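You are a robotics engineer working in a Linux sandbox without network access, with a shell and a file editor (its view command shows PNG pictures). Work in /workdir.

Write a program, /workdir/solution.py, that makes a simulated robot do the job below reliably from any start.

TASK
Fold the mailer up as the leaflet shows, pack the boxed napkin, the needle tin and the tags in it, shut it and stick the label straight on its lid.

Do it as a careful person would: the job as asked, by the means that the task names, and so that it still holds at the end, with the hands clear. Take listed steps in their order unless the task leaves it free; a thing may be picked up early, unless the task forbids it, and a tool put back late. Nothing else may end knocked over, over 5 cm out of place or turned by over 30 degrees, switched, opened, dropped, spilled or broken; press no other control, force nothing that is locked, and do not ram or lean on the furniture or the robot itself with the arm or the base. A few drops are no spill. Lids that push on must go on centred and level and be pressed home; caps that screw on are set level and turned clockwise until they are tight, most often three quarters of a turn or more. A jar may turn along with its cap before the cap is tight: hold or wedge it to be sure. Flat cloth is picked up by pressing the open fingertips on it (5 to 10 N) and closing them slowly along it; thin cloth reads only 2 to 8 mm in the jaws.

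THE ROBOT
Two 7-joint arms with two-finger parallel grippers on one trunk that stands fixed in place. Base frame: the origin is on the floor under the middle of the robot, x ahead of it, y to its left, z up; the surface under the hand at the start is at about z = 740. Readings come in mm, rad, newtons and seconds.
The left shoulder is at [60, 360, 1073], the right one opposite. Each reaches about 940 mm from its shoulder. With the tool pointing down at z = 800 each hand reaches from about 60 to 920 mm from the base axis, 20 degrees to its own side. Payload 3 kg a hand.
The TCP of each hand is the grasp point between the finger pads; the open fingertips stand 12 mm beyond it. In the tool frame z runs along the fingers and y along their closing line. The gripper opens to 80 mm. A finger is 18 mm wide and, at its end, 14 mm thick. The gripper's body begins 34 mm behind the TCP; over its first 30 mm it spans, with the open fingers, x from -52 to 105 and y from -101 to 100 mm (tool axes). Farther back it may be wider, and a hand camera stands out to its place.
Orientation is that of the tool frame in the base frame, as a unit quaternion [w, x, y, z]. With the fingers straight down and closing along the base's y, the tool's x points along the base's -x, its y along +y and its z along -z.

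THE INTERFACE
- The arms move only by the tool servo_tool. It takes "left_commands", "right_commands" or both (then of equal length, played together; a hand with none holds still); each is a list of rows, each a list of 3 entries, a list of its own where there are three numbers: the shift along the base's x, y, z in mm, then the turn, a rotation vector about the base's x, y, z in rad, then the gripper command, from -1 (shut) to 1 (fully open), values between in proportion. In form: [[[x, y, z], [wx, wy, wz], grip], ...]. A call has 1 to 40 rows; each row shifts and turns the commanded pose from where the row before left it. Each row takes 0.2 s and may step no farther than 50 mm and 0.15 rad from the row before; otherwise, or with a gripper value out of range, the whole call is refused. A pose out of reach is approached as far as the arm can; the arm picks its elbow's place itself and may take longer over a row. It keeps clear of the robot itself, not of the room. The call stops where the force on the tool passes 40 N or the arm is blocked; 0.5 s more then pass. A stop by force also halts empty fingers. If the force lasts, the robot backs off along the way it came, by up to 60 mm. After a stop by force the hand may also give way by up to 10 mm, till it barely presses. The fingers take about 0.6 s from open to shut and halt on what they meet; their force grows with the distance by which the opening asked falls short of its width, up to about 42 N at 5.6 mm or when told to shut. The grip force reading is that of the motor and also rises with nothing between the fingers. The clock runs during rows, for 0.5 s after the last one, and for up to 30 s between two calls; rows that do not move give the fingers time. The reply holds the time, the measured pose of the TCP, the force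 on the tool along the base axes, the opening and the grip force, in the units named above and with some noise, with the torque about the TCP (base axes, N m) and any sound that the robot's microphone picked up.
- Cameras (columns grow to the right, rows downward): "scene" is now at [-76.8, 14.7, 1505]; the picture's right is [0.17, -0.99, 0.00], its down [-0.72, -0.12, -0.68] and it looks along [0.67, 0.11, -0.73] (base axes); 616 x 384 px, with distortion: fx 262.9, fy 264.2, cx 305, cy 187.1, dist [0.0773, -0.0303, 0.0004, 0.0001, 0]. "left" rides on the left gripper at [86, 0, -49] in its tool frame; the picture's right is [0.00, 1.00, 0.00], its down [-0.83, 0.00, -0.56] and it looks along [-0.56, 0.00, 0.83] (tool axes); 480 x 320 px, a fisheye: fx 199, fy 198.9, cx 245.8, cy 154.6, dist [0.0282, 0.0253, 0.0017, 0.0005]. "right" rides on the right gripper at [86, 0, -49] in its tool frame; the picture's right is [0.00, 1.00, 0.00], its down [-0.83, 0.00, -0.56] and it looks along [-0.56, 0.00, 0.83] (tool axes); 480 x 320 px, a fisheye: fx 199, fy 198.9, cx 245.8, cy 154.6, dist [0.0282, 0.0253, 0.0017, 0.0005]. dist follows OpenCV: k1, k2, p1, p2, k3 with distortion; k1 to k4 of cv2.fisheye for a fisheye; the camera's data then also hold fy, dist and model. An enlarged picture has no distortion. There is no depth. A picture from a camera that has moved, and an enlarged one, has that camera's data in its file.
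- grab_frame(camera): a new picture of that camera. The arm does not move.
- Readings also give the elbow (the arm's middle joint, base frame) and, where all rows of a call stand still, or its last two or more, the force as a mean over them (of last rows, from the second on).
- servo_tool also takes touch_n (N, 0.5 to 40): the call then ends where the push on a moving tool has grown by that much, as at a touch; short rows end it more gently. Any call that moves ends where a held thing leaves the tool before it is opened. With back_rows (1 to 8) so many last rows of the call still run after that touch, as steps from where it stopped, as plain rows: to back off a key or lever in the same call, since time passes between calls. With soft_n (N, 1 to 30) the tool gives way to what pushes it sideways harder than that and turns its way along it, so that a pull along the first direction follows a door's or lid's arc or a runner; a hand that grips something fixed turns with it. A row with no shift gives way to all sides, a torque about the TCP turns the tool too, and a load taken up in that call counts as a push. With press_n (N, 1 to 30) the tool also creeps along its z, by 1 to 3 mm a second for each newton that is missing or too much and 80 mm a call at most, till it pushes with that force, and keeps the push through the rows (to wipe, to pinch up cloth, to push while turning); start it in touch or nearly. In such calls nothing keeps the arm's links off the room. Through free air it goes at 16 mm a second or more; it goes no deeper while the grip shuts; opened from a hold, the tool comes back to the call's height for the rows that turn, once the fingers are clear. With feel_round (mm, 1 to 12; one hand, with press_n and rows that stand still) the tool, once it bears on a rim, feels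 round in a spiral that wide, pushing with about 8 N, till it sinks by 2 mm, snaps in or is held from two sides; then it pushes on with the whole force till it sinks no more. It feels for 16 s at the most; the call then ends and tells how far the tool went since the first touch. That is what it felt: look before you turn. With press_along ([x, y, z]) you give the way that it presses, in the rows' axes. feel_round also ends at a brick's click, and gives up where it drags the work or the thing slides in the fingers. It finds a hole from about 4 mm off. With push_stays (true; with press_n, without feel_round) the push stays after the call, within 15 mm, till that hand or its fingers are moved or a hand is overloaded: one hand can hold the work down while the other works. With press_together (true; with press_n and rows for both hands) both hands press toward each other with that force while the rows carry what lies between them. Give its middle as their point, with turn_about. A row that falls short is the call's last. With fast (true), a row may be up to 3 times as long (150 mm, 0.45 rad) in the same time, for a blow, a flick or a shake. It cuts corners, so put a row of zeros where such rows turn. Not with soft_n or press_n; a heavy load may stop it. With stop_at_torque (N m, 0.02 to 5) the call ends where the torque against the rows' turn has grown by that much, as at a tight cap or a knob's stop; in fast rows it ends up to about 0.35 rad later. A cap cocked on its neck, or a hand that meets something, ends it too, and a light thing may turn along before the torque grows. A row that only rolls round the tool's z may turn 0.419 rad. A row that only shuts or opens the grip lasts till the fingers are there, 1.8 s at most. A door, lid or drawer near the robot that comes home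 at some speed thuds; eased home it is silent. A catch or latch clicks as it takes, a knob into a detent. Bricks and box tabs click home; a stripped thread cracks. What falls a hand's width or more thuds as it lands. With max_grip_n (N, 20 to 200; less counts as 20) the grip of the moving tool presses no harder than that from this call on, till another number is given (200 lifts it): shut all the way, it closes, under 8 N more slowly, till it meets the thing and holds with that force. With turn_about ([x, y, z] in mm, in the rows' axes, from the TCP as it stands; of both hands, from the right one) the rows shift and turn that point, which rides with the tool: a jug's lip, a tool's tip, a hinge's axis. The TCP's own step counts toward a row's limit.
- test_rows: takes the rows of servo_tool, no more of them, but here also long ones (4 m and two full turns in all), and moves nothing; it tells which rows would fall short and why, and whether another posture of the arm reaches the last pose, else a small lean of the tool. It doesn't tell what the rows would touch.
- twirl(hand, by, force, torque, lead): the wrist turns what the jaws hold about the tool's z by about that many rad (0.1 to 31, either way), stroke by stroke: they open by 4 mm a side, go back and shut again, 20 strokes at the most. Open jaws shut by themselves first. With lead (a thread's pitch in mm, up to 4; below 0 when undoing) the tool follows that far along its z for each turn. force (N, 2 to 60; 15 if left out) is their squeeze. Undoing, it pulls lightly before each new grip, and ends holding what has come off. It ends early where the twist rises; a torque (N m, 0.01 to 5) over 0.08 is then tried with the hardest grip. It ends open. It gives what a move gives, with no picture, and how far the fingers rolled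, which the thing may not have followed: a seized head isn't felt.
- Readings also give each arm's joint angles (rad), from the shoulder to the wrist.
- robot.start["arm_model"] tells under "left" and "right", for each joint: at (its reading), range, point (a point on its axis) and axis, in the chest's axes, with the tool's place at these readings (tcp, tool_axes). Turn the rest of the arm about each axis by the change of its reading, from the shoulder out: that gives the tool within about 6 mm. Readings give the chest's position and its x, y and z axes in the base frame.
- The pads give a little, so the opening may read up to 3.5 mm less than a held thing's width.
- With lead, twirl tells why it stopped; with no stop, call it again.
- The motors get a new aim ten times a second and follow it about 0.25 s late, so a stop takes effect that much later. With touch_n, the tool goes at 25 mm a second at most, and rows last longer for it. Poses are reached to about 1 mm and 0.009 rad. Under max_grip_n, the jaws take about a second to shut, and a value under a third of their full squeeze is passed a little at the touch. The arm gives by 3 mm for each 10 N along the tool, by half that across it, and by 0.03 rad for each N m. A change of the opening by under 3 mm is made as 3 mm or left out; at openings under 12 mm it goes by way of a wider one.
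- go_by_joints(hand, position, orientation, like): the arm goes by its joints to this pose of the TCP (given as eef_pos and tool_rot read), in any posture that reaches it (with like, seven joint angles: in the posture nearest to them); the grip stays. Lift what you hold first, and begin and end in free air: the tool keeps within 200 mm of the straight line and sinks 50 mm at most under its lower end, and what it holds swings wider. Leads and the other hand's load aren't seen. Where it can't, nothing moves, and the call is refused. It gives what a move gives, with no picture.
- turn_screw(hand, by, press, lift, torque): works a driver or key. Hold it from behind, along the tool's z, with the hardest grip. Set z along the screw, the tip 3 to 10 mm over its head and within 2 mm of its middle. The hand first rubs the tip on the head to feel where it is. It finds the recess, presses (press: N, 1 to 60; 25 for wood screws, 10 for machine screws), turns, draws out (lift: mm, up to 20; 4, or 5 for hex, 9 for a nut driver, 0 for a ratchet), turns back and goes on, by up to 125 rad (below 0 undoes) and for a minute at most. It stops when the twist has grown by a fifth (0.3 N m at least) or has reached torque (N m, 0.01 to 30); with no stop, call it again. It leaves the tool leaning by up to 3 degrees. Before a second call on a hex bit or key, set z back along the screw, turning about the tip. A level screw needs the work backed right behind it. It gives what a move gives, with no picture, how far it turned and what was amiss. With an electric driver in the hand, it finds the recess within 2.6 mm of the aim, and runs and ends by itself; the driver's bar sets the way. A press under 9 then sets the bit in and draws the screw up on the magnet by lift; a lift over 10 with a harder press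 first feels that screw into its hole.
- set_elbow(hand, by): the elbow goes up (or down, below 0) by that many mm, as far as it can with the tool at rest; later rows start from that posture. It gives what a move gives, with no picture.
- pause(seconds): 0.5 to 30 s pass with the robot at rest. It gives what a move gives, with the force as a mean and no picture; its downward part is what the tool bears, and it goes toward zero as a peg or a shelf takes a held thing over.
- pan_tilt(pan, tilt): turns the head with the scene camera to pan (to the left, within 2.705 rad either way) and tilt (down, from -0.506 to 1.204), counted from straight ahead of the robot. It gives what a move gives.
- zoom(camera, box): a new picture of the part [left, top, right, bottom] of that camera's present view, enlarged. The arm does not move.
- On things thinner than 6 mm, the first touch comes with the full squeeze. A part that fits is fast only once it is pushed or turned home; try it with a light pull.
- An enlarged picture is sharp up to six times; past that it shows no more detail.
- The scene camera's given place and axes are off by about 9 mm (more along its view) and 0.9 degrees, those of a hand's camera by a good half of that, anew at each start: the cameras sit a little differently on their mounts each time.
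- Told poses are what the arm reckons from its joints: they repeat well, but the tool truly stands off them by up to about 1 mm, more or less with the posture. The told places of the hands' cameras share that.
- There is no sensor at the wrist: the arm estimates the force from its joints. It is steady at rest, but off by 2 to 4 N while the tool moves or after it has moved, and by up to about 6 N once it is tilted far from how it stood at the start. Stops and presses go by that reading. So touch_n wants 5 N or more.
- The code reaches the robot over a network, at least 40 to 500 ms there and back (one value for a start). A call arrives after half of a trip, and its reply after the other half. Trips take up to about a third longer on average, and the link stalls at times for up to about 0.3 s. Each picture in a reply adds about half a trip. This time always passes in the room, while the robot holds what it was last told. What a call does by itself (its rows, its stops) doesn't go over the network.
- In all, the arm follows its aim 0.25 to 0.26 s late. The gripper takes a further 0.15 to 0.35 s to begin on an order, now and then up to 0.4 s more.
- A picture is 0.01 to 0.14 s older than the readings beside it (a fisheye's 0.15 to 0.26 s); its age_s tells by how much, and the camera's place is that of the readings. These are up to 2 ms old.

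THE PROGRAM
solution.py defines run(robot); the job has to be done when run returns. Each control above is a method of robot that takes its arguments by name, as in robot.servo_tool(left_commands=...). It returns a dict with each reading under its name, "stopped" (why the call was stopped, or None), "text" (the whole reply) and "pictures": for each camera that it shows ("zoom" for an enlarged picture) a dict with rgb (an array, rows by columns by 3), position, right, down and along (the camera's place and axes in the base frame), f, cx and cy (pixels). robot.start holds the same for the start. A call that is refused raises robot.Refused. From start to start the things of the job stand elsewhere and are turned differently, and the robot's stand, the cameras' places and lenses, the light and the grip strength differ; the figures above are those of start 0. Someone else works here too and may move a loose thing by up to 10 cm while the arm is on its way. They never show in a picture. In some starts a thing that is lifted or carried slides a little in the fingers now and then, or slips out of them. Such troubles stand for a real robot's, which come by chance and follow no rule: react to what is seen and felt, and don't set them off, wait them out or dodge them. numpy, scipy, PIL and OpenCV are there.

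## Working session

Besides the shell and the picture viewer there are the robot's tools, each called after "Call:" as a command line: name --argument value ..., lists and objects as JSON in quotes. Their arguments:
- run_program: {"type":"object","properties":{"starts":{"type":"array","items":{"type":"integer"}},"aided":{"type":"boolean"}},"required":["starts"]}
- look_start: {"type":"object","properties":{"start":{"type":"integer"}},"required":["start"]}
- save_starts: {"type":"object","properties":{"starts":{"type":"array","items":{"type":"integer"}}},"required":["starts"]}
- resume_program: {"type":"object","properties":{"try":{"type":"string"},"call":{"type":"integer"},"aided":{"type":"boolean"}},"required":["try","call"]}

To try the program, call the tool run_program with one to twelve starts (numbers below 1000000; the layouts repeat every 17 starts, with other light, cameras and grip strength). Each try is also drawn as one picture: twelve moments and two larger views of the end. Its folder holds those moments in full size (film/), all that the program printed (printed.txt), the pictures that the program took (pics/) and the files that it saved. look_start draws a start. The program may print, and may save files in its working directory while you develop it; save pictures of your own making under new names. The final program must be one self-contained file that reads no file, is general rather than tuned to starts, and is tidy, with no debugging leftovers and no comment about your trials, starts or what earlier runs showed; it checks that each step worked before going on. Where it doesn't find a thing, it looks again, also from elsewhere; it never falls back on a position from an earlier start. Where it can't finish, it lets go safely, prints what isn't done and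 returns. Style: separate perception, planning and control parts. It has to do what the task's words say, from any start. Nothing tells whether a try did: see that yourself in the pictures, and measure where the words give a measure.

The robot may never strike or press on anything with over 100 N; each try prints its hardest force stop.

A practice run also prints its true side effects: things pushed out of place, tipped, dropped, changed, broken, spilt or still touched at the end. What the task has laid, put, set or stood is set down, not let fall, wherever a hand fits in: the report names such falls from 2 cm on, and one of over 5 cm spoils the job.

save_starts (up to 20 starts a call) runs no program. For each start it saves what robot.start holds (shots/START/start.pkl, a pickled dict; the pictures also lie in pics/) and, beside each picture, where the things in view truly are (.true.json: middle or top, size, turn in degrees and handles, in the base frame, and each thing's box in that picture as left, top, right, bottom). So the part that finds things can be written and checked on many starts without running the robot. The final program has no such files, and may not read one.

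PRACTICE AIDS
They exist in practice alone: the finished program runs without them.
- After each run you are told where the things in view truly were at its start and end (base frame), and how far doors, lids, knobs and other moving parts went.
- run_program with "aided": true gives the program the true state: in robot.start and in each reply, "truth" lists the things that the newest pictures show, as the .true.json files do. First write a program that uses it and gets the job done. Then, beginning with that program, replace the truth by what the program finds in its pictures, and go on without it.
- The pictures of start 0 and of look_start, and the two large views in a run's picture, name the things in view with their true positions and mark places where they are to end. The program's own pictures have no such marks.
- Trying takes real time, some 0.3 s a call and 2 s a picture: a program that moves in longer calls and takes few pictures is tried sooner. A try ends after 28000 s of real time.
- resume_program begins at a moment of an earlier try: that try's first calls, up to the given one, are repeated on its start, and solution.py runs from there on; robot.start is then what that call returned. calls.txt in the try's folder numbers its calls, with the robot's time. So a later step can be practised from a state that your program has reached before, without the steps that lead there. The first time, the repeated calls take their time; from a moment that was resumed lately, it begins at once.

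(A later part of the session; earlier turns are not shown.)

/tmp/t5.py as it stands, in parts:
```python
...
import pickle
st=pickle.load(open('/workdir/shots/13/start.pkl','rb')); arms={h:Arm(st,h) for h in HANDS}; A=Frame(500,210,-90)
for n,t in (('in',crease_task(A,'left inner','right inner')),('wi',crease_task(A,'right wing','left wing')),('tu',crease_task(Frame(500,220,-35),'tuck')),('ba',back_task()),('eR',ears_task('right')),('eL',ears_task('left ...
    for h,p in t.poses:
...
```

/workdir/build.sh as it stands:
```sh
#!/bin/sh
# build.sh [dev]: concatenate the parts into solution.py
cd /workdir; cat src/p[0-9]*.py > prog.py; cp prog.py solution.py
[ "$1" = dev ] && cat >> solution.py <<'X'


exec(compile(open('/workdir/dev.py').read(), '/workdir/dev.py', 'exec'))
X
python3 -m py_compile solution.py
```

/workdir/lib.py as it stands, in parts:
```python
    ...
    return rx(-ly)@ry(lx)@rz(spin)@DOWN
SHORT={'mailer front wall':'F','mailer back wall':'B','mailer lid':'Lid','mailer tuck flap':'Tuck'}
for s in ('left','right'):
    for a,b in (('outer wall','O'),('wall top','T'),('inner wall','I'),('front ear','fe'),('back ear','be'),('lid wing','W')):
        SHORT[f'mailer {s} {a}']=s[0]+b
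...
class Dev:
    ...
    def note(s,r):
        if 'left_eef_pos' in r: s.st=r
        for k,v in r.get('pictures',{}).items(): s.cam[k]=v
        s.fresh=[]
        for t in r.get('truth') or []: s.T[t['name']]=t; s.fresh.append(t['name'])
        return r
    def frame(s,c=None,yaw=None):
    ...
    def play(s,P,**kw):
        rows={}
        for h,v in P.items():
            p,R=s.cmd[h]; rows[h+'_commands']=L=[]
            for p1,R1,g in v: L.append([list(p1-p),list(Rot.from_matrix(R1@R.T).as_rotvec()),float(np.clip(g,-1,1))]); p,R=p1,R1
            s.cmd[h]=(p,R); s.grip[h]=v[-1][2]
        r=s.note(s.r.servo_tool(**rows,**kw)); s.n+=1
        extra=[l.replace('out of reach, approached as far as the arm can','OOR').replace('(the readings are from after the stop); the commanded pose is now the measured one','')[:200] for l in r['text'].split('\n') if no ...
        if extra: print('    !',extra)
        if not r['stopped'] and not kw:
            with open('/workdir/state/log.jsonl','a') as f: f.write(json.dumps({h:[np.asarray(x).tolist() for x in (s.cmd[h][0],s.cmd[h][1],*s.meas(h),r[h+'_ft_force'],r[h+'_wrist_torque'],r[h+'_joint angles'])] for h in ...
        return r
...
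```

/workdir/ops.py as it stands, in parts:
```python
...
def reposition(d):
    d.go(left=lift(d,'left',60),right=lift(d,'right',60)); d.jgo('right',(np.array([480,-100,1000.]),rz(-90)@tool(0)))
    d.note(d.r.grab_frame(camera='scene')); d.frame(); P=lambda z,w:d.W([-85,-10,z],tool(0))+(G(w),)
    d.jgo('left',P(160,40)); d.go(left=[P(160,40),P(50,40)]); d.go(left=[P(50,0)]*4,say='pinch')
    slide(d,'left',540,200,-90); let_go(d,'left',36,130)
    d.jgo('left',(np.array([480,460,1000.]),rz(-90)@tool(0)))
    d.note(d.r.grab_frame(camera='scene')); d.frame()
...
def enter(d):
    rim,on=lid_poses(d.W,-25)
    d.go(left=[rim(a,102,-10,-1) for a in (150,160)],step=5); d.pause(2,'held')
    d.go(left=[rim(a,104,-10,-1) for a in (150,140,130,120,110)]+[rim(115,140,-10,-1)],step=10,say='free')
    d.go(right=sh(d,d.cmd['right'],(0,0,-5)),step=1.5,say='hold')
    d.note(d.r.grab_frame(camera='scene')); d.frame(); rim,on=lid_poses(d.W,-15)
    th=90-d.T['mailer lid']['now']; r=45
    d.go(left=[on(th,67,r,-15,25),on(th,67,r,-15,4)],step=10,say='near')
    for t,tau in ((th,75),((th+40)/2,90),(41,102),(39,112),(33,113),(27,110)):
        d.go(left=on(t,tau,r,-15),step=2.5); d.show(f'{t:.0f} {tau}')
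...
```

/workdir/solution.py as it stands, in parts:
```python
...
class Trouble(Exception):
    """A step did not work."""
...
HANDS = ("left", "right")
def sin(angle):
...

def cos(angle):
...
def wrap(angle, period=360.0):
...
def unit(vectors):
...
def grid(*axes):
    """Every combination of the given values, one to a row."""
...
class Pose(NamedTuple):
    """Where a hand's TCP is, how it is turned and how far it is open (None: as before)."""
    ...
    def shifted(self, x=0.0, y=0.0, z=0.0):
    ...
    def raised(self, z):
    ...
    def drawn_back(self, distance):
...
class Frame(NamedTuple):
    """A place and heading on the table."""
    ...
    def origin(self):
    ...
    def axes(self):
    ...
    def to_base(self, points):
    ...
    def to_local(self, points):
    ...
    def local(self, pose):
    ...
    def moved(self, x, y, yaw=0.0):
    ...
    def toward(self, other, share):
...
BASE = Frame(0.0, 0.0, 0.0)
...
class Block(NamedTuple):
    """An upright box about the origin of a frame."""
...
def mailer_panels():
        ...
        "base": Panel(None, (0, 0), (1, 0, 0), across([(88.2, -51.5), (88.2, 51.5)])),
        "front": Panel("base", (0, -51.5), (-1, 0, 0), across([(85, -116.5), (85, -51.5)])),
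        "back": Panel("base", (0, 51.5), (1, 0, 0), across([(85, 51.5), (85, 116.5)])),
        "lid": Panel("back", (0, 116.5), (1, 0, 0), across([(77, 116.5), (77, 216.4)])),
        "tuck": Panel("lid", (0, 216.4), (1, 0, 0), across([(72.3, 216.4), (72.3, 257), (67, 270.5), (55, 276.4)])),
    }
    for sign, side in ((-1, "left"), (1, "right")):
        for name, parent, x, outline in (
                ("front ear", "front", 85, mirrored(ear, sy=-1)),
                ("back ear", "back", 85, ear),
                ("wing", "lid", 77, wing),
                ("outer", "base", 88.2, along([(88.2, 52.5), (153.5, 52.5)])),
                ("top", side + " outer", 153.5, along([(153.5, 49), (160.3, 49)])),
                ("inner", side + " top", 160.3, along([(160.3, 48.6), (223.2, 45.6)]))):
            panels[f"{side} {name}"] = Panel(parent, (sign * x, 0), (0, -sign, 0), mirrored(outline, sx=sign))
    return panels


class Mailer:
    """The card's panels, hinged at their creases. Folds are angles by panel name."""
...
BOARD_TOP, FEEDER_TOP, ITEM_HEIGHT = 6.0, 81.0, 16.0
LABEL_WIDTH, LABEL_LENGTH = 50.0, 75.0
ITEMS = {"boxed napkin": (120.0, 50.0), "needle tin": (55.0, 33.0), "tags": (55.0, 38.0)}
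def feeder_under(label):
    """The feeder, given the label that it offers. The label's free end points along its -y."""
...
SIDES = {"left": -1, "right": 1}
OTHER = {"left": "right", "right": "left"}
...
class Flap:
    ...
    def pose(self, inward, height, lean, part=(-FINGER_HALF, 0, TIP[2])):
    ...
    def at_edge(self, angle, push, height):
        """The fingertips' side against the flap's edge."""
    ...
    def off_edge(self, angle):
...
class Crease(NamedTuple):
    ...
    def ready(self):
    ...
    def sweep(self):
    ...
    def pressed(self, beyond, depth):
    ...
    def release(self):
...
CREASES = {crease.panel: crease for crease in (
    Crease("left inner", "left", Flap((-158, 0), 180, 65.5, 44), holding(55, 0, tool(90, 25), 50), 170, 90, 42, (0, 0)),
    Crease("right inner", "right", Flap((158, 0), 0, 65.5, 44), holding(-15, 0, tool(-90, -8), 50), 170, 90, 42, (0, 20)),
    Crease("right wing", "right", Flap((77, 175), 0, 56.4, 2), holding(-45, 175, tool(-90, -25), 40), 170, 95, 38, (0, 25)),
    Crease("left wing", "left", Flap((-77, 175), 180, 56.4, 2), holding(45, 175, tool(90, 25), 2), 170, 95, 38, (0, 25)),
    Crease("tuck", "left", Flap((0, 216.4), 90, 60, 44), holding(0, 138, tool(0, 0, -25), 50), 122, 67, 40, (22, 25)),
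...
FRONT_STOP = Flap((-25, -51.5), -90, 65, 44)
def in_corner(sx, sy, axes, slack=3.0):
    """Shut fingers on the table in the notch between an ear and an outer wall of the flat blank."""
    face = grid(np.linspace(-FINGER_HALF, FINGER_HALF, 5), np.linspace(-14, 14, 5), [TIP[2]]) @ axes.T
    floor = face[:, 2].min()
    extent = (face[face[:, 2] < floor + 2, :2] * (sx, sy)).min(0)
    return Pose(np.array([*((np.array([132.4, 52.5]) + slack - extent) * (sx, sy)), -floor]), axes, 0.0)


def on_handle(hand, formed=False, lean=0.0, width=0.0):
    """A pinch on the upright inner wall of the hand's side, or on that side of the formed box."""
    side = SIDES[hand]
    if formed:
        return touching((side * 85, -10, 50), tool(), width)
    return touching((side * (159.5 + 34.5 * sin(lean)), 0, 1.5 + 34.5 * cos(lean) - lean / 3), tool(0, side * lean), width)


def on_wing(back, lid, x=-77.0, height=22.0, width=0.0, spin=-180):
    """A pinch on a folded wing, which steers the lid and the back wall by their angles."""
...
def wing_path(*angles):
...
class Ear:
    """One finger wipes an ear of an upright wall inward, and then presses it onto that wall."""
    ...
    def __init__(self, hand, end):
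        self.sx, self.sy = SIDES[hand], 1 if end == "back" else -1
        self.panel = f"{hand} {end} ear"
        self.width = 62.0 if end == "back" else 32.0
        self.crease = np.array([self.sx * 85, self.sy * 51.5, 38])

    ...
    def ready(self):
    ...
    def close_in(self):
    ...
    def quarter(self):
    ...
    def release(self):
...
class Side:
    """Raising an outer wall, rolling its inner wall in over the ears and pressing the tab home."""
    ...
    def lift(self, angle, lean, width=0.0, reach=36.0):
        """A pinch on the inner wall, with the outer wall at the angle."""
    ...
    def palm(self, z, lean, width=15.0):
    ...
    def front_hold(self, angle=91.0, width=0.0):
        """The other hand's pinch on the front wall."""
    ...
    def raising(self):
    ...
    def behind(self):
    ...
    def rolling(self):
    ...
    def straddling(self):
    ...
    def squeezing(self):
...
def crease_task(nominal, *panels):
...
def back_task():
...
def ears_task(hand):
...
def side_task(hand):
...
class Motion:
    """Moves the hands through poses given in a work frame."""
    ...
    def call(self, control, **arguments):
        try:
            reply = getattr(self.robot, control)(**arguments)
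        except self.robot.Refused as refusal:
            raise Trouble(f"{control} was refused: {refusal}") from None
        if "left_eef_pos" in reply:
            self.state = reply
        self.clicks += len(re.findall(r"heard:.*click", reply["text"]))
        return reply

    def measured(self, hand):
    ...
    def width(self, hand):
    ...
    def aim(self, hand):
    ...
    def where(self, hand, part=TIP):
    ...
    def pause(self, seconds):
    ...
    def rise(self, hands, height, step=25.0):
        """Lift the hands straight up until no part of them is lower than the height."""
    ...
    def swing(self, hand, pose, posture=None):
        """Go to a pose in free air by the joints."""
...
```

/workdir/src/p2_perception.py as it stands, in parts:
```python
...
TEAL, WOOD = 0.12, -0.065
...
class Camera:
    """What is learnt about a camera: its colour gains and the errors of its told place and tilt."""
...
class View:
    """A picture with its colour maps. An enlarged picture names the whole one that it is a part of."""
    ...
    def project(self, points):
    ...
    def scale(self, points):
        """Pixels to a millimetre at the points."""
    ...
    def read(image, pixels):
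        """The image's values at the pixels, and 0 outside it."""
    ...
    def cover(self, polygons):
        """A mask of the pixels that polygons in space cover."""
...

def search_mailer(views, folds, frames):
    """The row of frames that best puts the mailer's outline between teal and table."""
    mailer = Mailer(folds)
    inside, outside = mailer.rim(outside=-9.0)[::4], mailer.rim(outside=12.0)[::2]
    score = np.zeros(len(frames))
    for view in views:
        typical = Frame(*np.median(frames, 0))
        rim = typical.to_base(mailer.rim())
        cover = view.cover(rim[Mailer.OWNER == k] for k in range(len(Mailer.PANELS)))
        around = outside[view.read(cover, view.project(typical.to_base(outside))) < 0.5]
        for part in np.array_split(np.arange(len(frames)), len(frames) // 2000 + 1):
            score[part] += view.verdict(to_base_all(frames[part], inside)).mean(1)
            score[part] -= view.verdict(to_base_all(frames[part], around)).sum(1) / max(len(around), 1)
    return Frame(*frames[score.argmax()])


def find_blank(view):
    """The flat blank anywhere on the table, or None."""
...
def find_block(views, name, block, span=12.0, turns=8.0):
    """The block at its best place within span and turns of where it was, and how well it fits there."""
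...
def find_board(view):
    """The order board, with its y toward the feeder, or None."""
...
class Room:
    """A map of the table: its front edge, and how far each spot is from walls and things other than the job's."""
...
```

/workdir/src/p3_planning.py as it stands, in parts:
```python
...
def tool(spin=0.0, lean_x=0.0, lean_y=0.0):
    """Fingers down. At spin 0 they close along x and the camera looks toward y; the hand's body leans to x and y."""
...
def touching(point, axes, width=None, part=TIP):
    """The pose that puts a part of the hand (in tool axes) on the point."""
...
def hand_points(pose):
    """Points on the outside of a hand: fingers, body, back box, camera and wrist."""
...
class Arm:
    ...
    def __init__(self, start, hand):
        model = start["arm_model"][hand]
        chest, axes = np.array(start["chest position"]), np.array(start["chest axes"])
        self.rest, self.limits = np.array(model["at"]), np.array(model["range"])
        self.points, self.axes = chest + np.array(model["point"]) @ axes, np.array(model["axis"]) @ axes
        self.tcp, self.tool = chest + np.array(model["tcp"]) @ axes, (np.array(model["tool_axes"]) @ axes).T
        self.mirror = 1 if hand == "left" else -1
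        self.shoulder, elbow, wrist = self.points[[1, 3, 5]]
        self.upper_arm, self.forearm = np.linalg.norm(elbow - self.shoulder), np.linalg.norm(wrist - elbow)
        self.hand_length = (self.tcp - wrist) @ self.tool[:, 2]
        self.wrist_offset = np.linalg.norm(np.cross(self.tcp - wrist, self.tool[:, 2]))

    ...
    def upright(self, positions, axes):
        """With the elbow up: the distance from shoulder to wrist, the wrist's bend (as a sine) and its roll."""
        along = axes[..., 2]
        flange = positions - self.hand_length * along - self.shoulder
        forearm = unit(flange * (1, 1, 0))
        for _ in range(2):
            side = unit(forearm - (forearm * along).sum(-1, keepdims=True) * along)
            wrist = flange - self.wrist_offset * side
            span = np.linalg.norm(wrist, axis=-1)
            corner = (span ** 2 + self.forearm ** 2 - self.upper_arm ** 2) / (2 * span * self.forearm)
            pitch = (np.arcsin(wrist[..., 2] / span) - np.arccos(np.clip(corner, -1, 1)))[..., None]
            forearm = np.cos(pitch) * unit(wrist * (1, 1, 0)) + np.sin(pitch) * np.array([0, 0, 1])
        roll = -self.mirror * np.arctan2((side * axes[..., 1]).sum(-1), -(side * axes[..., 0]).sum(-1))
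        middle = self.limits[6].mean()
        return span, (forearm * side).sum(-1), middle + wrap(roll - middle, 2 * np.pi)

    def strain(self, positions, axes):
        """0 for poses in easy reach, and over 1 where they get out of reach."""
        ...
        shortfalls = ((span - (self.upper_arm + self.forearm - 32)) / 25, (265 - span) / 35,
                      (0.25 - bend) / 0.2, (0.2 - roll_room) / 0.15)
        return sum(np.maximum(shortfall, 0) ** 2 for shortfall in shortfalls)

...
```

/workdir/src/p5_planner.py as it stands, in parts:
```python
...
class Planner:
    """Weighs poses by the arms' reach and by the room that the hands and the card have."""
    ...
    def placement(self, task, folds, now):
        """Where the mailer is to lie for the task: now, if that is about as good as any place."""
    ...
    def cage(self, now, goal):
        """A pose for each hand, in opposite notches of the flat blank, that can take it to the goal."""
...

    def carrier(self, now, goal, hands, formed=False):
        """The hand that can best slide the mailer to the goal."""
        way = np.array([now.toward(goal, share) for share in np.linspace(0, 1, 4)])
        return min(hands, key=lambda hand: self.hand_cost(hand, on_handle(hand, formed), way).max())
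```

```bash
cd /workdir/src && python3 - <<'E'
s=open('p3_planning.py').read()
a=s.index("        forearm = unit(flange * (1, 1, 0))"); b=s.index("        roll = -self.mirror")
s=s[:a]+'''        radial = unit(flange * (1, 1, 0))
        side = unit(radial - (radial * along).sum(-1, keepdims=True) * along)
        wrist = flange - self.wrist_offset * side
        span = np.linalg.norm(wrist, axis=-1)
        corner = (span ** 2 + self.forearm ** 2 - self.upper_arm ** 2) / (2 * span * self.forearm)
        pitch = (np.arcsin(wrist[..., 2] / span) - np.arccos(np.clip(corner, -1, 1)))[..., None]
        forearm = np.cos(pitch) * unit(wrist * (1, 1, 0)) + np.sin(pitch) * np.array([0, 0, 1])
'''+s[b:]
s=s.replace("(0.25 - bend) / 0.2","(-0.15 - bend) / 0.25")
open('p3_planning.py','w').write(s)
E
cat > p7_job.py <<'E'


# =============================================================================
# Control: the job
# =============================================================================

TRAVEL_HEIGHT = 175.0
PARKED = {"left": touching((420, 560, 280), tool(-90)), "right": touching((440, -330, 280), tool(-90))}
FOLD_SPREAD = 7.0


class Eyes:
    """Takes the pictures."""

    def __init__(self, motion):
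        self.motion = motion
        pictures = motion.robot.start["pictures"]
        self.cameras = {name: Camera(pictures[name]) for name in ("scene", *HANDS)}
        self.scene = View(self.cameras["scene"], pictures["scene"])

    def views(self, *names):
        self.motion.pause(0.5)
        views = [View(self.cameras[name], self.motion.call("grab_frame", camera=name)["pictures"][name]) for name in names]
        if "scene" in names:
            self.scene = views[names.index("scene")]
        return views

    def enlarged(self, point, radius):
        """A new picture of the scene round a point."""
        rows, columns = self.scene.shape
        half = radius * self.scene.scale(point) * np.array([1.3, 0.85])
        middle = self.scene.project(point)
        box = np.clip([middle - half, middle + half], 0, (columns, rows)).ravel()
        picture = self.motion.call("zoom", camera="scene", box=[int(v) for v in box])["pictures"]["zoom"]
        return View(self.cameras["scene"], picture, self.scene)


class Bench:
    """What is known of the table, and the ways of looking and moving that all the steps share."""

    def __init__(self, robot):
        self.motion = Motion(robot)
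        self.eyes = Eyes(self.motion)
        self.mailer, self.folds, self.seen_folds = None, {}, {}
        self.things, self.planner = {}, None

    # --- travelling ---

    def hover(self, poses, frame=None):
        """Bring hands over their poses and a hand with none out of the way."""
        motion = self.motion
        motion.frame = frame or self.mailer
        motion.rise(HANDS, TRAVEL_HEIGHT)
        over = {hand: pose.raised(max(0, TRAVEL_HEIGHT - hand_points(pose)[:, 2].min())) for hand, pose in poses.items()}
        apart = {hand: motion.frame.axes.T @ (0, -80 * side, 0) for hand, side in SIDES.items()}
        ends = {hand: over[hand].shifted(*apart[hand] * (len(over) - 1)) if hand in over else motion.frame.local(PARKED[hand]._replace(
            position=BASE.to_base(PARKED[hand].position))) for hand in HANDS}
        if np.linalg.norm(motion.aim("left").position - motion.aim("right").position) < 330:
            motion.go({hand: motion.aim(hand).shifted(*apart[hand]) for hand in HANDS})
        for hand in sorted(HANDS, key=lambda hand: -np.linalg.norm(ends[hand].position - motion.aim(OTHER[hand]).position)):
            if np.abs(ends[hand].position - motion.aim(hand).position).max() > 1 or not np.allclose(
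                    ends[hand].axes, motion.aim(hand).axes, atol=0.01):
                motion.swing(hand, ends[hand])
        if over:
            motion.go(over)

    def approach(self, poses, gap):
        """Bring hands to a gap above their poses on the mailer, looking twice on the way."""
        for _ in range(3):
            self.hover(poses)
            if self.see(*poses) > 25:
                continue
            self.motion.go({hand: pose.raised(gap + 25) for hand, pose in poses.items()}, step=25)
            if self.see(*poses) < 10:
                self.motion.go({hand: pose.raised(gap) for hand, pose in poses.items()}, step=12)
                return
        raise Trouble("the mailer does not stay where it was seen")

    # --- looking ---

    def survey(self):
        """Find the blank, calibrate the cameras on it and map the table."""
        self.hover({}, BASE)
        scene, = self.eyes.views("scene")
        blank, board = find_blank(scene), find_board(scene)
        if blank is None or board is None:
            raise Trouble("the blank or the order board is not in sight")
        middle = blank.to_base((0, 50, 0))
        views = [self.eyes.enlarged(middle, 300)]
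        stations = [("left", spin, middle[:2] + shift, height) for spin, shift, height in (
            (-170, (-20, 120), 250), (-90, (-90, 0), 200), (-10, (-40, -70), 230))]
        stations += [("right", spin, np.minimum(middle[:2] + shift, (600, 150)), height) for spin, shift, height in (
            (0, (-30, -180), 240), (-90, (-110, -110), 200))]
        stations.append(("right", -150, np.minimum(board.frame.origin[:2] + (0, 110), (640, 50)), 260))
        for hand, spin, place, height in stations:
            self.hover({hand: touching((*place, height), tool(spin), 80)}, BASE)
            views += self.eyes.views(hand)
        rough = fit_mailer(views[1:4], blank, {}, reaches=(60, 40, 25))
        seen = fit_mailer(views, rough.frame, {}, calibrate=self.eyes.cameras.values(), reaches=(55, 25, 14, 8, 5, 3, 3))
        board = find_board(scene)
        if seen.support < 500 or seen.misfit > 0.05 or board is None:
            raise Trouble("the views of the blank do not agree")
        self.mailer = seen.frame
        self.planner = Planner(self.motion.arms, Room(scene, [scene, *views], seen.frame, board), self.things)
        label = Block(board.frame.moved(0, 50), LABEL_WIDTH, LABEL_LENGTH, FEEDER_TOP, FEEDER_TOP)
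        self.things.update({"board": board, "label": label, "feeder": feeder_under(label)})
        close = [self.eyes.enlarged(board.frame.origin, 230), views[-1]]
        for name, size in ITEMS.items():
            anywhere = Block(board.frame.moved(0, -80), *size, BOARD_TOP, BOARD_TOP + ITEM_HEIGHT)
            self.things[name] = find_block(close, name, anywhere, span=150, turns=90)[0]

    def _loose(self):
        return {name: FOLD_SPREAD for name, angle in self.folds.items() if angle}

    def see(self, *hands):
        """Look at the mailer, with more cameras and a wider search if need be. Gives how far off it was."""
        views = self.eyes.views(*hands)
        seen = fit_mailer(views, self.mailer, self.folds, self._loose())
        if not seen.trusted:
            views = views + [self.eyes.enlarged(self.mailer.to_base((0, 40, 30)), 330)]
            seen = fit_mailer(views, self.mailer, self.folds, self._loose())
        if not seen.trusted:
            near = np.arange(-120, 121, 8)
            start = search_mailer(views, self.folds, self.mailer + grid(near, near, np.arange(-30, 31, 5)))
            seen = fit_mailer(views, start, self.folds, self._loose())
        if not seen.trusted:
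            raise Trouble("the mailer does not look as it should")
        offset = seen.frame.offset(self.mailer)
        self.mailer = self.motion.frame = seen.frame
        self.seen_folds = seen.folds
        return offset

    def shows(self, views, **folds):
        """Do the views fit these folds better than the ones known so far?"""
        changed = {name.replace("_", " "): angle for name, angle in folds.items()}
        return agreement(views, self.mailer, {**self.folds, **changed}) > agreement(views, self.mailer, self.folds)

    # --- touching and sliding ---

    def touch_table(self, poses):
        """Ease fingertips from above onto the table. Gives each hand's height at which they just clear it."""
        motion = self.motion
        motion.go({hand: pose.raised(3) for hand, pose in poses.items()}, step=4)
        motion.go({hand: pose.raised(-2.2) for hand, pose in poses.items()}, step=1.5)

        def heights():
            return {hand: (motion.frame.local(motion.measured(hand)).position - pose.position)[2] for hand, pose in poses.items()}

        floors = {hand: np.clip(height, -0.8, 2.5) for hand, height in heights().items()}
        motion.go({hand: [pose.raised(floors[hand] + 1.5), pose.raised(floors[hand] + 1)] for hand, pose in poses.items()}, step=1.5)
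        return {hand: 2 * floors[hand] + 1.7 - height for hand, height in heights().items()}

    def bear_down(self, hand, pose, force=20.0):
        """Press from just above a pose. The arm pushes away from its shoulder as it does, so aim toward that."""
        motion = self.motion
        down = np.array([0, 0, -1.0]) + 0.33 * unit(motion.frame.to_local(motion.arms[hand].shoulder) * (1, 1, 0))
        motion.go({hand: pose.raised(3)}, step=4)
        idle = motion.force(hand)[2]
        motion.go({hand: [pose, pose.shifted(*6 * down)]}, step=1.5)
        more = np.clip((force - (motion.force(hand)[2] - idle)) / 2.6, 0, 7)
        if more > 1:
            motion.go({hand: pose.shifted(*(6 + more) * down)}, step=1.5)

    def pinch(self, hand):
        self.motion.grip(hand, 0)
        if self.motion.width(hand) < 0.8:
            raise Trouble("the fingers missed the card")

    def let_go(self, hand, width=40.0):
        self.motion.grip(hand, width)
        self.motion.go({hand: self.motion.aim(hand).drawn_back(45)}, step=20)

    def slide(self, hands, goal, step=15.0):
        """Move the mailer with the hands that have it."""
        motion, start = self.motion, self.mailer
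        motion.go({hand: [start.local(start.toward(goal, share).place(motion.aim(hand))) for share in np.linspace(0, 1, 8)[1:]]
                   for hand in hands}, step=step, turn_step=0.06)
        self.mailer = motion.frame = goal

    def take_handle(self, hand):
        formed = self.folds.get(hand + " outer", 0) > 45
        self.approach({hand: on_handle(hand, formed, width=40 if formed else 50)}, 45)
        self.motion.go({hand: on_handle(hand, formed, width=40 if formed else 50)}, step=15)
        self.pinch(hand)

    def bring(self, task):
        """Slide the mailer to where the task is best done."""
        goal = self.planner.placement(task, self.folds, self.mailer)
        if goal is self.mailer:
            return
        handles = [hand for hand in HANDS if self.folds.get(hand + " inner") or self.folds.get(hand + " outer")]
        if handles:
            hand = self.planner.carrier(self.mailer, goal, handles, self.folds)
            self.take_handle(hand)
            self.slide([hand], goal)
            self.let_go(hand)
        else:
            poses = self.planner.cage(self.mailer, goal)
            self.approach(poses, 10)
            heights = self.touch_table(poses)
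            self.motion.go({hand: pose.raised(heights[hand] + 0.4) for hand, pose in poses.items()}, step=1)
            self.slide(HANDS, goal, step=8)
            self.motion.rise(HANDS, 20, step=8)
            self.see(*HANDS)
            if self.mailer.offset(goal) > 25:
                raise Trouble("the blank did not follow the hands")


class Folding:
    """Folds the blank into an open box."""

    WORK = Frame(500, 210, -90)

    def __init__(self, bench):
        self.bench, self.motion, self.folds = bench, bench.motion, bench.folds

    def _lift(self, crease):
        """Raise a flat flap by friction on its edge, in two strokes, and get the fingers behind it."""
        motion, hand, flap = self.motion, crease.hand, crease.flap
        for force in crease.push + np.array([0, 3, 6]):
            height = self.bench.touch_table({hand: flap.at_edge(0, -8, 0)})[hand]
            motion.go({hand: flap.at_edge(0, -3.5, height)}, step=1.5)
            motion.go({hand: flap.at_edge(0, 4, height)}, step=1)
            push = 4 + np.clip((force - motion.force(hand) @ flap.outward) / 2.4, -1, 6)
            for top in (28, 50):
                motion.go({hand: flap.at_edge(0, push, height)}, step=1)
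                motion.go({hand: [flap.at_edge(angle, push * min(1, 1.3 - angle / 60), height)
                                  for angle in np.linspace(0, top, top // 4)[1:]]}, step=8)
                motion.go({hand: [flap.off_edge(angle) for angle in np.linspace(top, 6, 4)]}, step=15)
                if top < 50:
                    motion.go({hand: [flap.at_edge(0, -8, height), flap.at_edge(0, -3.5, height)]}, step=2)
            motion.go({hand: crease.sweep()}, step=8)
            if self.bench.shows(self.bench.eyes.views(hand), **{crease.panel: 75}):
                return
            motion.go({hand: [flap.off_edge(angle) for angle in (75, 55, 35, 15)] + [flap.at_edge(0, -9, 10)]}, step=12)
        raise Trouble(f"the {crease.panel} would not lift")

    def _fold_over(self, crease):
        self._lift(crease)
        self.motion.go({crease.hand: crease.over()}, step=8)
        self.folds[crease.panel] = crease.rest

    def _begin(self, crease, task):
        self.bench.bring(task)
        self.bench.approach(crease.ready(), 10)
        self.bench.bear_down(OTHER[crease.hand], crease.hold)
        self._fold_over(crease)

    def _single(self, panel, task, seconds):
        crease = CREASES[panel]
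        self._begin(crease, task)
        self.motion.pause(seconds)
        self.motion.go({crease.hand: crease.release()}, step=10)

    def left_inner_wall(self):
        self._single("left inner", crease_task(self.WORK, "left inner", "right inner"), 5)

    def right_inner_wall(self):
        self._single("right inner", crease_task(self.WORK, "left inner", "right inner"), 5)

    def wings(self):
        motion, right, left = self.motion, CREASES["right wing"], CREASES["left wing"]
        self._begin(right, crease_task(self.WORK, "right wing", "left wing"))
        motion.go({"right": right.pressed(5, 8)}, step=2)
        self.folds["right wing"] = 175
        motion.go({"left": [motion.aim("left").raised(15), left.flap.at_edge(0, -8, 60), left.flap.at_edge(0, -9, 12)]})
        self.bench.see("left")
        self._fold_over(left)
        motion.pause(12)
        motion.go({"left": left.release(), "right": right.release()}, step=10)
        self.folds["right wing"] = right.rest

    def tuck_flap(self):
        self._single("tuck", crease_task(Frame(490, 210, -35), "tuck"), 8)

    def front_and_back(self):
        """The right hand pins the folded front wall while the left one folds back wall and lid into a Z."""
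        motion, front = self.motion, CREASES["front"]
        self._begin(front, back_task())
        motion.go({"right": front.pressed(4, 6).shifted(y=-4)}, step=2)
        self.folds["front"] = 154
        motion.rise(["left"], 120)
        motion.swing("left", on_wing(0, 0, -72, 125))
        motion.go({"left": on_wing(0, 0, -72, 85, 50)})
        self.bench.see("left")
        motion.go({"left": [on_wing(0, 0, -72, 85), on_wing(0, 0, -72, 32)._replace(width=50)][1:]}, step=20)
        motion.go({"left": on_wing(0, 0, -74, 22, 50)}, step=1)
        self.bench.pinch("left")
        motion.go({"left": wing_path((0, 0), (22, 0), (35, -45), (65, -72))}, step=4, turn_step=0.05)
        motion.go({"left": wing_path((65, -72), (34, -42))}, step=6)
        motion.go({"right": front.release()}, step=6)
        motion.go({"right": [FRONT_STOP.pose(-14, 12, 30), FRONT_STOP.pose(-2.5, 12, 30)]}, step=3)
        motion.go({"left": wing_path((34, -42), (95, -98), (130, -122), (162, -146))}, step=4, turn_step=0.05)
        motion.pause(12)
        motion.go({"left": wing_path((162, -146), (130, -122), (100, -92))}, step=6, turn_step=0.05)
        self.bench.let_go("left")
        motion.go({"right": FRONT_STOP.pose(-20, 12, 30)})
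        self.folds.update({"front": 88, "back": 86, "lid": -88})
        self.folds.update({f"{hand} {end} ear": -22 for hand in HANDS for end in ("front", "back")})

    def _ears(self, hand):
        bench, motion, holder = self.bench, self.motion, OTHER[hand]
        goal = bench.planner.placement(ears_task(hand), self.folds, bench.mailer)
        bench.take_handle(holder)
        bench.slide([holder], goal)
        motion.go({holder: [on_handle(holder, lean=lean) for lean in (6, 12)]}, step=3, turn_step=0.07)
        for ear in (Ear(hand, "back"), Ear(hand, "front")):
            if self.folds[ear.panel] > 45:
                continue
            motion.rise([hand], 150)
            motion.swing(hand, ear.ready().raised(120))
            motion.go({hand: ear.ready().raised(100)})
            bench.see(hand)
            motion.go({hand: ear.ready()}, step=20)
            motion.go({hand: ear.close_in()}, step=5)
            motion.go({hand: ear.quarter()}, turn_step=0.1)
            motion.go({hand: ear.over()}, step=4)
            motion.pause(6)
            motion.go({hand: ear.release()}, step=10)
            self.folds.update({ear.panel: 92, ear.panel.split()[1]: 78})
        motion.rise([hand], 150)
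        motion.go({holder: on_handle(holder)}, step=3, turn_step=0.07)
        bench.let_go(holder)

    def right_ears(self):
        self._ears("right")

    def left_ears(self):
        self._ears("left")

    def _erect_back(self, hand):
        """Draw the back wall upright by a wing, so that its ear lies under the wall top."""
        motion, back, lid = self.motion, self.bench.seen_folds["back"], self.bench.seen_folds["lid"]
        grip = on_wing(back, lid, SIDES[hand] * 73, 36, 50, spin=0)
        motion.go({hand: [grip.raised(75), grip]}, step=20)
        self.bench.pinch(hand)
        pinched = motion.aim(hand)
        motion.go({hand: pinched.shifted(y=-20, z=2)}, step=2)
        motion.pause(2)
        motion.go({hand: pinched.shifted(y=-15, z=2)}, step=2)
        motion.grip(hand, 40)
        motion.go({hand: motion.aim(hand).raised(70)}, step=15)
        self.folds["back"] = 88

    def _press_tab(self, hand, side):
        motion, clicks = self.motion, self.motion.clicks
        motion.go({hand: [side.palm(65, 2), side.palm(65, -9)]}, step=1, turn_step=0.02)
        for height in (62, 59, 56, 53, 51):
            if motion.clicks > clicks and height < 59 or motion.force(hand)[2] > 30:
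                break
            motion.go({hand: side.palm(height, -9)}, step=1)
        motion.go({hand: side.palm(70, -5)}, step=2)
        return motion.clicks > clicks

    def _side(self, hand):
        bench, motion, side, holder = self.bench, self.motion, Side(hand), OTHER[hand]
        bench.bring(side_task(hand))
        bench.approach({hand: side.lift(0, 0, 50).raised(60), holder: side.front_hold(80, 50).drawn_back(60)}, 0)
        motion.go({holder: side.front_hold(80, 50)}, step=20)
        motion.go({holder: [side.front_hold(angle, width) for angle, width in ((83, 30), (86, 20), (88, 10), (91, 0))]}, step=2)
        bench.pinch(holder)
        motion.go({holder: side.front_hold().raised(-3)}, step=2)
        self.folds["front"] = 90
        if self.folds["back"] < 85:
            self._erect_back(hand)
        motion.go({hand: [side.lift(0, 0, 50).raised(110), side.lift(0, 0, 50)]}, step=20)
        bench.pinch(hand)
        motion.go({hand: side.raising()}, step=5, turn_step=0.07)
        motion.pause(8)
        motion.go({hand: [side.lift(72, -15), side.lift(54, 0)]}, step=5, turn_step=0.06)
        motion.go({hand: [side.lift(54, 0, width) for width in (20, 40, 40, 40)] + [side.lift(54, 0, 40, 85)]}, step=15)
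        motion.go({hand: side.behind()}, step=20)
        motion.go({hand: side.rolling()}, step=6)
        motion.go({hand: side.straddling()}, step=4)
        motion.go({hand: side.squeezing()})
        locked = self._press_tab(hand, side)
        motion.go({hand: [side.palm(72, 0, 26)] * 3 + [side.palm(150, 0, 26).shifted(x=3 * side.side)]}, step=15)
        bench.let_go(holder)
        if not locked:
            raise Trouble(f"the {hand} tab did not click home")
        self.folds.update({hand + " outer": 90, hand + " top": 90, hand + " inner": 90})

    def right_side(self):
        self._side("right")

    def left_side(self):
        self._side("left")
E
cat > p9_run.py <<'E'


def steps(bench):
    folding = Folding(bench)
    return [bench.survey, folding.left_inner_wall, folding.right_inner_wall, folding.wings, folding.tuck_flap,
            folding.front_and_back, folding.right_ears, folding.left_ears, folding.right_side, folding.left_side]


def run(robot):
    for step in steps(Bench(robot)):
        step()
E
python3 - <<'E'
s=open('p2_perception.py').read()
s=s.replace('''def search_mailer(''','''def agreement(views, frame, folds):
    """Pixels of card less pixels of table under the mailer's silhouette."""
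    rim = frame.to_base(Mailer(folds).rim())
    polygons = [rim[Mailer.OWNER == k] for k in range(len(Mailer.PANELS))]
    return sum((view.cover(polygons) * ((view.teal > TEAL) * 1.0 - (view.teal < WOOD))).sum() for view in views)


def search_mailer(''')
open('p2_perception.py','w').write(s)
s=open('p5_planner.py').read()
s=s.replace("hands, formed=False):","hands, folds):").replace("on_handle(hand, formed), way)","on_handle(hand, folds.get(hand + \" outer\", 0) > 45), way)")
open('p5_planner.py','w').write(s)
E
cat > ../dev.py <<'E'
import pickle, os, sys, traceback, json, time
np.set_printoptions(precision=1, suppress=True, linewidth=200)
CFG=json.load(open('/workdir/cfg.json'))
NAMES={'front':'mailer front wall','back':'mailer back wall','lid':'mailer lid','tuck':'mailer tuck flap'}
for s_ in HANDS:
    for a_,b_ in (('outer','outer wall'),('top','wall top'),('inner','inner wall'),('front ear','front ear'),('back ear','back ear'),('wing','lid wing')): NAMES[f'{s_} {a_}']=f'mailer {s_} {b_}'
SHORT=lambda n:''.join(w[0] for w in n.split()) if ' ' in n else n[0].upper()
T={}; FRESH=set(); LOG=open('log.txt','w'); PICS=[]
def log(*a): print(*a,file=LOG,flush=True)
def both(*a): print(*a,flush=True); log(*a)
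def I(v): return '('+','.join('%d'%round(x) for x in v)+')'
def caller():
    for f in traceback.extract_stack()[::-1][2:]:
        if f.filename.endswith('solution.py') and f.name not in('go','grip','_play','call','_creep','rise','views','pause','<listcomp>'): return f'{f.name}:{f.lineno}'
def angles(all_=False): return ' '.join(f"{SHORT(k)}{T[n]['now']:.0f}" for k,n in NAMES.items() if n in T and (all_ or n in FRESH) and abs(T[n]['now'])>1.5)
_call=Motion.call
def call(self,control,**kw):
    r=_call(self,control,**kw)
    if 'pictures' in r and r['pictures']: PICS.append((control,kw,r['pictures'],r.get('truth'),r.get('time')))
    if r.get('truth') is not None: FRESH.clear()
    for t in r.get('truth') or []: T[t['name']]=t; FRESH.add(t['name'])
    if control not in('grab_frame','zoom'):
        extra=[l[:150] for l in r['text'].split('\n') if not l.startswith(('time','left_','right_','chest','head pan','left joints allow','right joints allow','stops so far'))]
        if extra: log('   !',caller(),extra)
        if r['stopped']: both('   STOP',caller(),r['stopped'][:70])
    return r
Motion.call=call
_go=Motion.go
def go(self,moves,*a,**k):
    try: return _go(self,moves,*a,**k)
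    finally: log(f"  {caller():22s} t{self.state['time']:.0f}",*[f"{h[0]} at{I(self.where(h))} lag{I((self.measured(h).position-self.aims[h].position)@self.frame.axes)} F{I(self.force(h))} w{self.width(h):.0f}" for h in moves],'|',angles())
Motion.go=go
_fit=fit_mailer
def fit_mailer(views,frame,folds,loose=None,**k):
    s=_fit(views,frame,folds,loose,**k); e=''
    if 'mailer' in T: m=T['mailer']; e='err%s yaw%.1f'%(s.frame.to_local(m['centre'])[:2],wrap(m['yaw']-s.frame.yaw))+('' if 'mailer' in FRESH else '(old)')
    log('  SEE',caller(),len(views),I(s.frame),'sup',s.support,'mis %.2f'%s.misfit,e,' '.join(f"{SHORT(n)}{s.folds[n]:.0f}/{T[NAMES[n]]['now']:.0f}" for n in loose or {} if NAMES[n] in FRESH))
    return s
def key(st): return '/workdir/state/n_%.1f_%.0f_%.0f.pkl'%(st['time'],*[np.sum(st[h+'_eef_pos'])/3 for h in HANDS])
SAVED=('mailer','folds','seen_folds','things')
def save(b,name):
    b.motion.pause(0.5); room=b.planner.room.__dict__
    plain=lambda v:('B',tuple(v.frame),*v[1:]) if isinstance(v,Block) else ('F',*v) if isinstance(v,Frame) else {k:plain(x) for k,x in v.items()} if isinstance(v,dict) else v
    pickle.dump((name,{k:plain(v) for k,v in b.__dict__.items() if k not in('motion','eyes','planner')},room,{k:(c.gains,c.errors) for k,c in b.eyes.cameras.items()},b.eyes.scene.picture,{h:tuple(p) for h,p in b.motion.aims.items()},T),open(key(b.motion.state),'wb'))
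def load(robot):
    name,d,room,cams,scene,aims,t=pickle.load(open(key(robot.start),'rb')); T.update(t)
    rich=lambda v:Block(Frame(*v[1]),*v[2:]) if isinstance(v,tuple) and v[:1]==('B',) else Frame(*v[1:]) if isinstance(v,tuple) and v[:1]==('F',) else {k:rich(x) for k,x in v.items()} if isinstance(v,dict) else v
    robot.start['pictures']={k:scene for k in cams}; robot.start.setdefault('arm_model',pickle.load(open('/workdir/shots/0/start.pkl','rb'))['arm_model'])
    b=Bench(robot); b.__dict__.update({k:rich(v) for k,v in d.items()}); R=Room.__new__(Room); R.__dict__.update(room); b.planner=Planner(b.motion.arms,R,b.things)
    for k,c in b.eyes.cameras.items(): c.gains,c.errors=cams[k]
    b.eyes.scene=View(b.eyes.cameras['scene'],scene); b.motion.aims={h:Pose(*p) for h,p in aims.items()}; b.motion.frame=b.mailer
    return b,name
def run(robot):
    b,done=load(robot) if robot.start['time']>0 else (Bench(robot),None)
    S=steps(b); names=[s.__name__ for s in S]; t0=time.time()
    try:
        for step in S[names.index(done)+1 if done else 0:]:
            log('==== begin',step.__name__)
            perform(b,step) if 'perform' in globals() and CFG.get('retry') else step()
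            save(b,step.__name__); both('==',step.__name__,'t%.1f'%b.motion.state['time'],'r%.0f'%(time.time()-t0),I(b.mailer),angles())
            if step.__name__==CFG.get('stop'): break
    except Trouble as e:
        both('TROUBLE',e,[f'{f.name}:{f.lineno}' for f in traceback.extract_tb(e.__traceback__)[1:]])
    finally:
        if b.mailer: b.eyes.enlarged(b.mailer.to_base((0,40,30)),260); both('end',angles(True))
        pickle.dump((PICS,{k:(c.gains,c.errors) for k,c in b.eyes.cameras.items()}),open('pics.pkl','wb'))
E
cd ..; echo '{"stop":"wings"}' > cfg.json; ./build.sh dev; python3 /tmp/t5.py
```

```text
tu right 1.79 span 721 bend 0.79 roll -0.04 [  0. 141.  18.] None
eR right 0.13 span 536 bend 0.70 roll 1.93 [117. -64.  50.] [ 0.8   0.64 -0.    1.94  0.    0.56  1.93]
sL right 5.76 span 502 bend 0.08 roll 2.24 [ 55. -59.  55.] [ 0.36  0.81  0.62  2.02  0.67 -0.12  1.55]
```

Call:
run_program --starts '[15]' --aided true

```text
start 15: the program ran to its end; ended at 338 s after 211 calls; force stops 1, the hardest at 40 N; side effects: none; picture: runs/081_start15/film.png
truly, at the start (base frame, mm): mailer middle [498.0, 267.0, 741.0], turned -35.0 degrees; boxed napkin middle [609.0, -213.0, 754.0], turned -9.0 degrees; mailer inside top [500.0, 270.0, 743.0], turned -35.0 degrees; needle tin middle [547.0, -283.0, 754.0], turned -16.0 degrees; tags middle [641.0, -300.0, 754.0], turned -7.0 degrees; label middle [626.0, -119.0, 821.0], turned -11.0 degrees; mailer front wall middle [451.0, 198.0, 741.0], turned to 0.0 degrees (shut 90.0, open 0.0); mailer right front ear middle [540.0, 138.0, 741.0], turned to -0.0 degrees (shut 90.0, open 0.0); mailer right outer wall middle [598.0, 198.0, 741.0], turned to -0.0 degrees (shut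 90.0, open 0.0); mailer back wall middle [546.0, 336.0, 741.0], turned to -0.0 degrees (shut 90.0, open 0.0); mailer left front ear middle [363.0, 260.0, 741.0], turned to -0.0 degrees (shut 90.0, open 0.0); mailer left outer wall middle [399.0, 336.0, 741.0], turned to -0.0 degrees (shut 90.0, open 0.0); mailer right back ear middle [634.0, 274.0, 741.0], turned to 0.0 degrees (shut 90.0, open 0.0); mailer right wall top middle [627.0, 178.0, 741.0], turned to -0.0 degrees (shut 90.0, open 0.0); label feeder middle [635.0, -74.0, 783.0], turned -11.0 degrees; mailer left back ear middle [456.0, 396.0, 741.0], turned to 0.0 degrees (shut 90.0, open 0.0)
truly, at the end (base frame, mm): mailer middle [447.0, 253.0, 742.0], turned -84.0 degrees; boxed napkin middle [609.0, -213.0, 754.0], turned -9.0 degrees; mailer inside top [451.0, 253.0, 743.0], turned -84.0 degrees; needle tin middle [547.0, -283.0, 754.0], turned -16.0 degrees; label middle [626.0, -119.0, 821.0], turned -11.0 degrees; mailer right lid wing middle [619.0, 199.0, 765.0], turned to 103.8 degrees (shut 90.0, open 0.0); mailer left lid wing middle [605.0, 341.0, 765.0], turned to 101.9 degrees (shut 90.0, open 0.0); mailer right back ear middle [540.0, 154.0, 742.0], turned to 0.2 degrees (shut 90.0, open 0.0); mailer left back ear middle [518.0, 368.0, 742.0], turned to 1.1 degrees (shut 90.0, open 0.0); mailer lid middle [612.0, 270.0, 741.0], turned to 0.1 degrees (shut 90.0, open 0.0); mailer tuck flap middle [691.0, 278.0, 742.0], turned to 0.2 degrees (shut 90.0, open 0.0); mailer back wall middle [531.0, 261.0, 742.0], turned to -0.1 degrees (shut 90.0, open 0.0); mailer right outer wall middle [459.0, 132.0, 742.0], turned to 0.0 degrees (shut 90.0, open 0.0); mailer left outer wall middle [435.0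, 373.0, 742.0], turned to 0.0 degrees (shut 90.0, open 0.0); mailer right inner wall middle [463.0, 98.0, 774.0], turned to 90.4 degrees (shut 90.0, open 0.0); mailer left inner wall middle [431.0, 412.0, 774.0], turned to 84.2 degrees (shut 90.0, open 0.0)
truly, parts that move: mailer front wall turns from 90 (shut) to 0 (open) degrees: 0 at the start, 0 to 0.2 on the way, 0.2 at the end; mailer right front ear turns from 90 (shut) to 0 (open) degrees: -0 at the start, -0 to 1.4 on the way, 1.2 at the end; mailer right outer wall turns from 90 (shut) to 0 (open) degrees: -0 at the start, -0 to 0.4 on the way, 0 at the end; mailer back wall turns from 90 (shut) to 0 (open) degrees: -0 at the start, -0.2 to -0 on the way, -0.1 at the end; mailer left front ear turns from 90 (shut) to 0 (open) degrees: -0 at the start, -0 to -0 on the way, 0 at the end; mailer left outer wall turns from 90 (shut) to 0 (open) degrees: -0 at the start, -0 to 0.5 on the way, 0 at the end; mailer right back ear turns from 90 (shut) to 0 (open) degrees: 0 at the start, 0 to 0.2 on the way, 0.2 at the end; mailer right wall top turns from 90 (shut) to 0 (open) degrees: -0 at the start, -1.2 to 19.6 on the way, 8 at the end
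== survey t42.8 r34 (497,268,-34) 
== left_inner_wall t128.8 r123 (488,219,-94) lt7 li90
   STOP _lift:1356 stopped in row 7 (left hand): the force on the tool passed its limit a
== right_inner_wall t214.1 r214 (484,211,-95) rt8 ri91
== wings t337.4 r358 (445,253,-84) lw102 ri90 rw104
end lt6 li84 lw102 rt8 ri90 rw104
```

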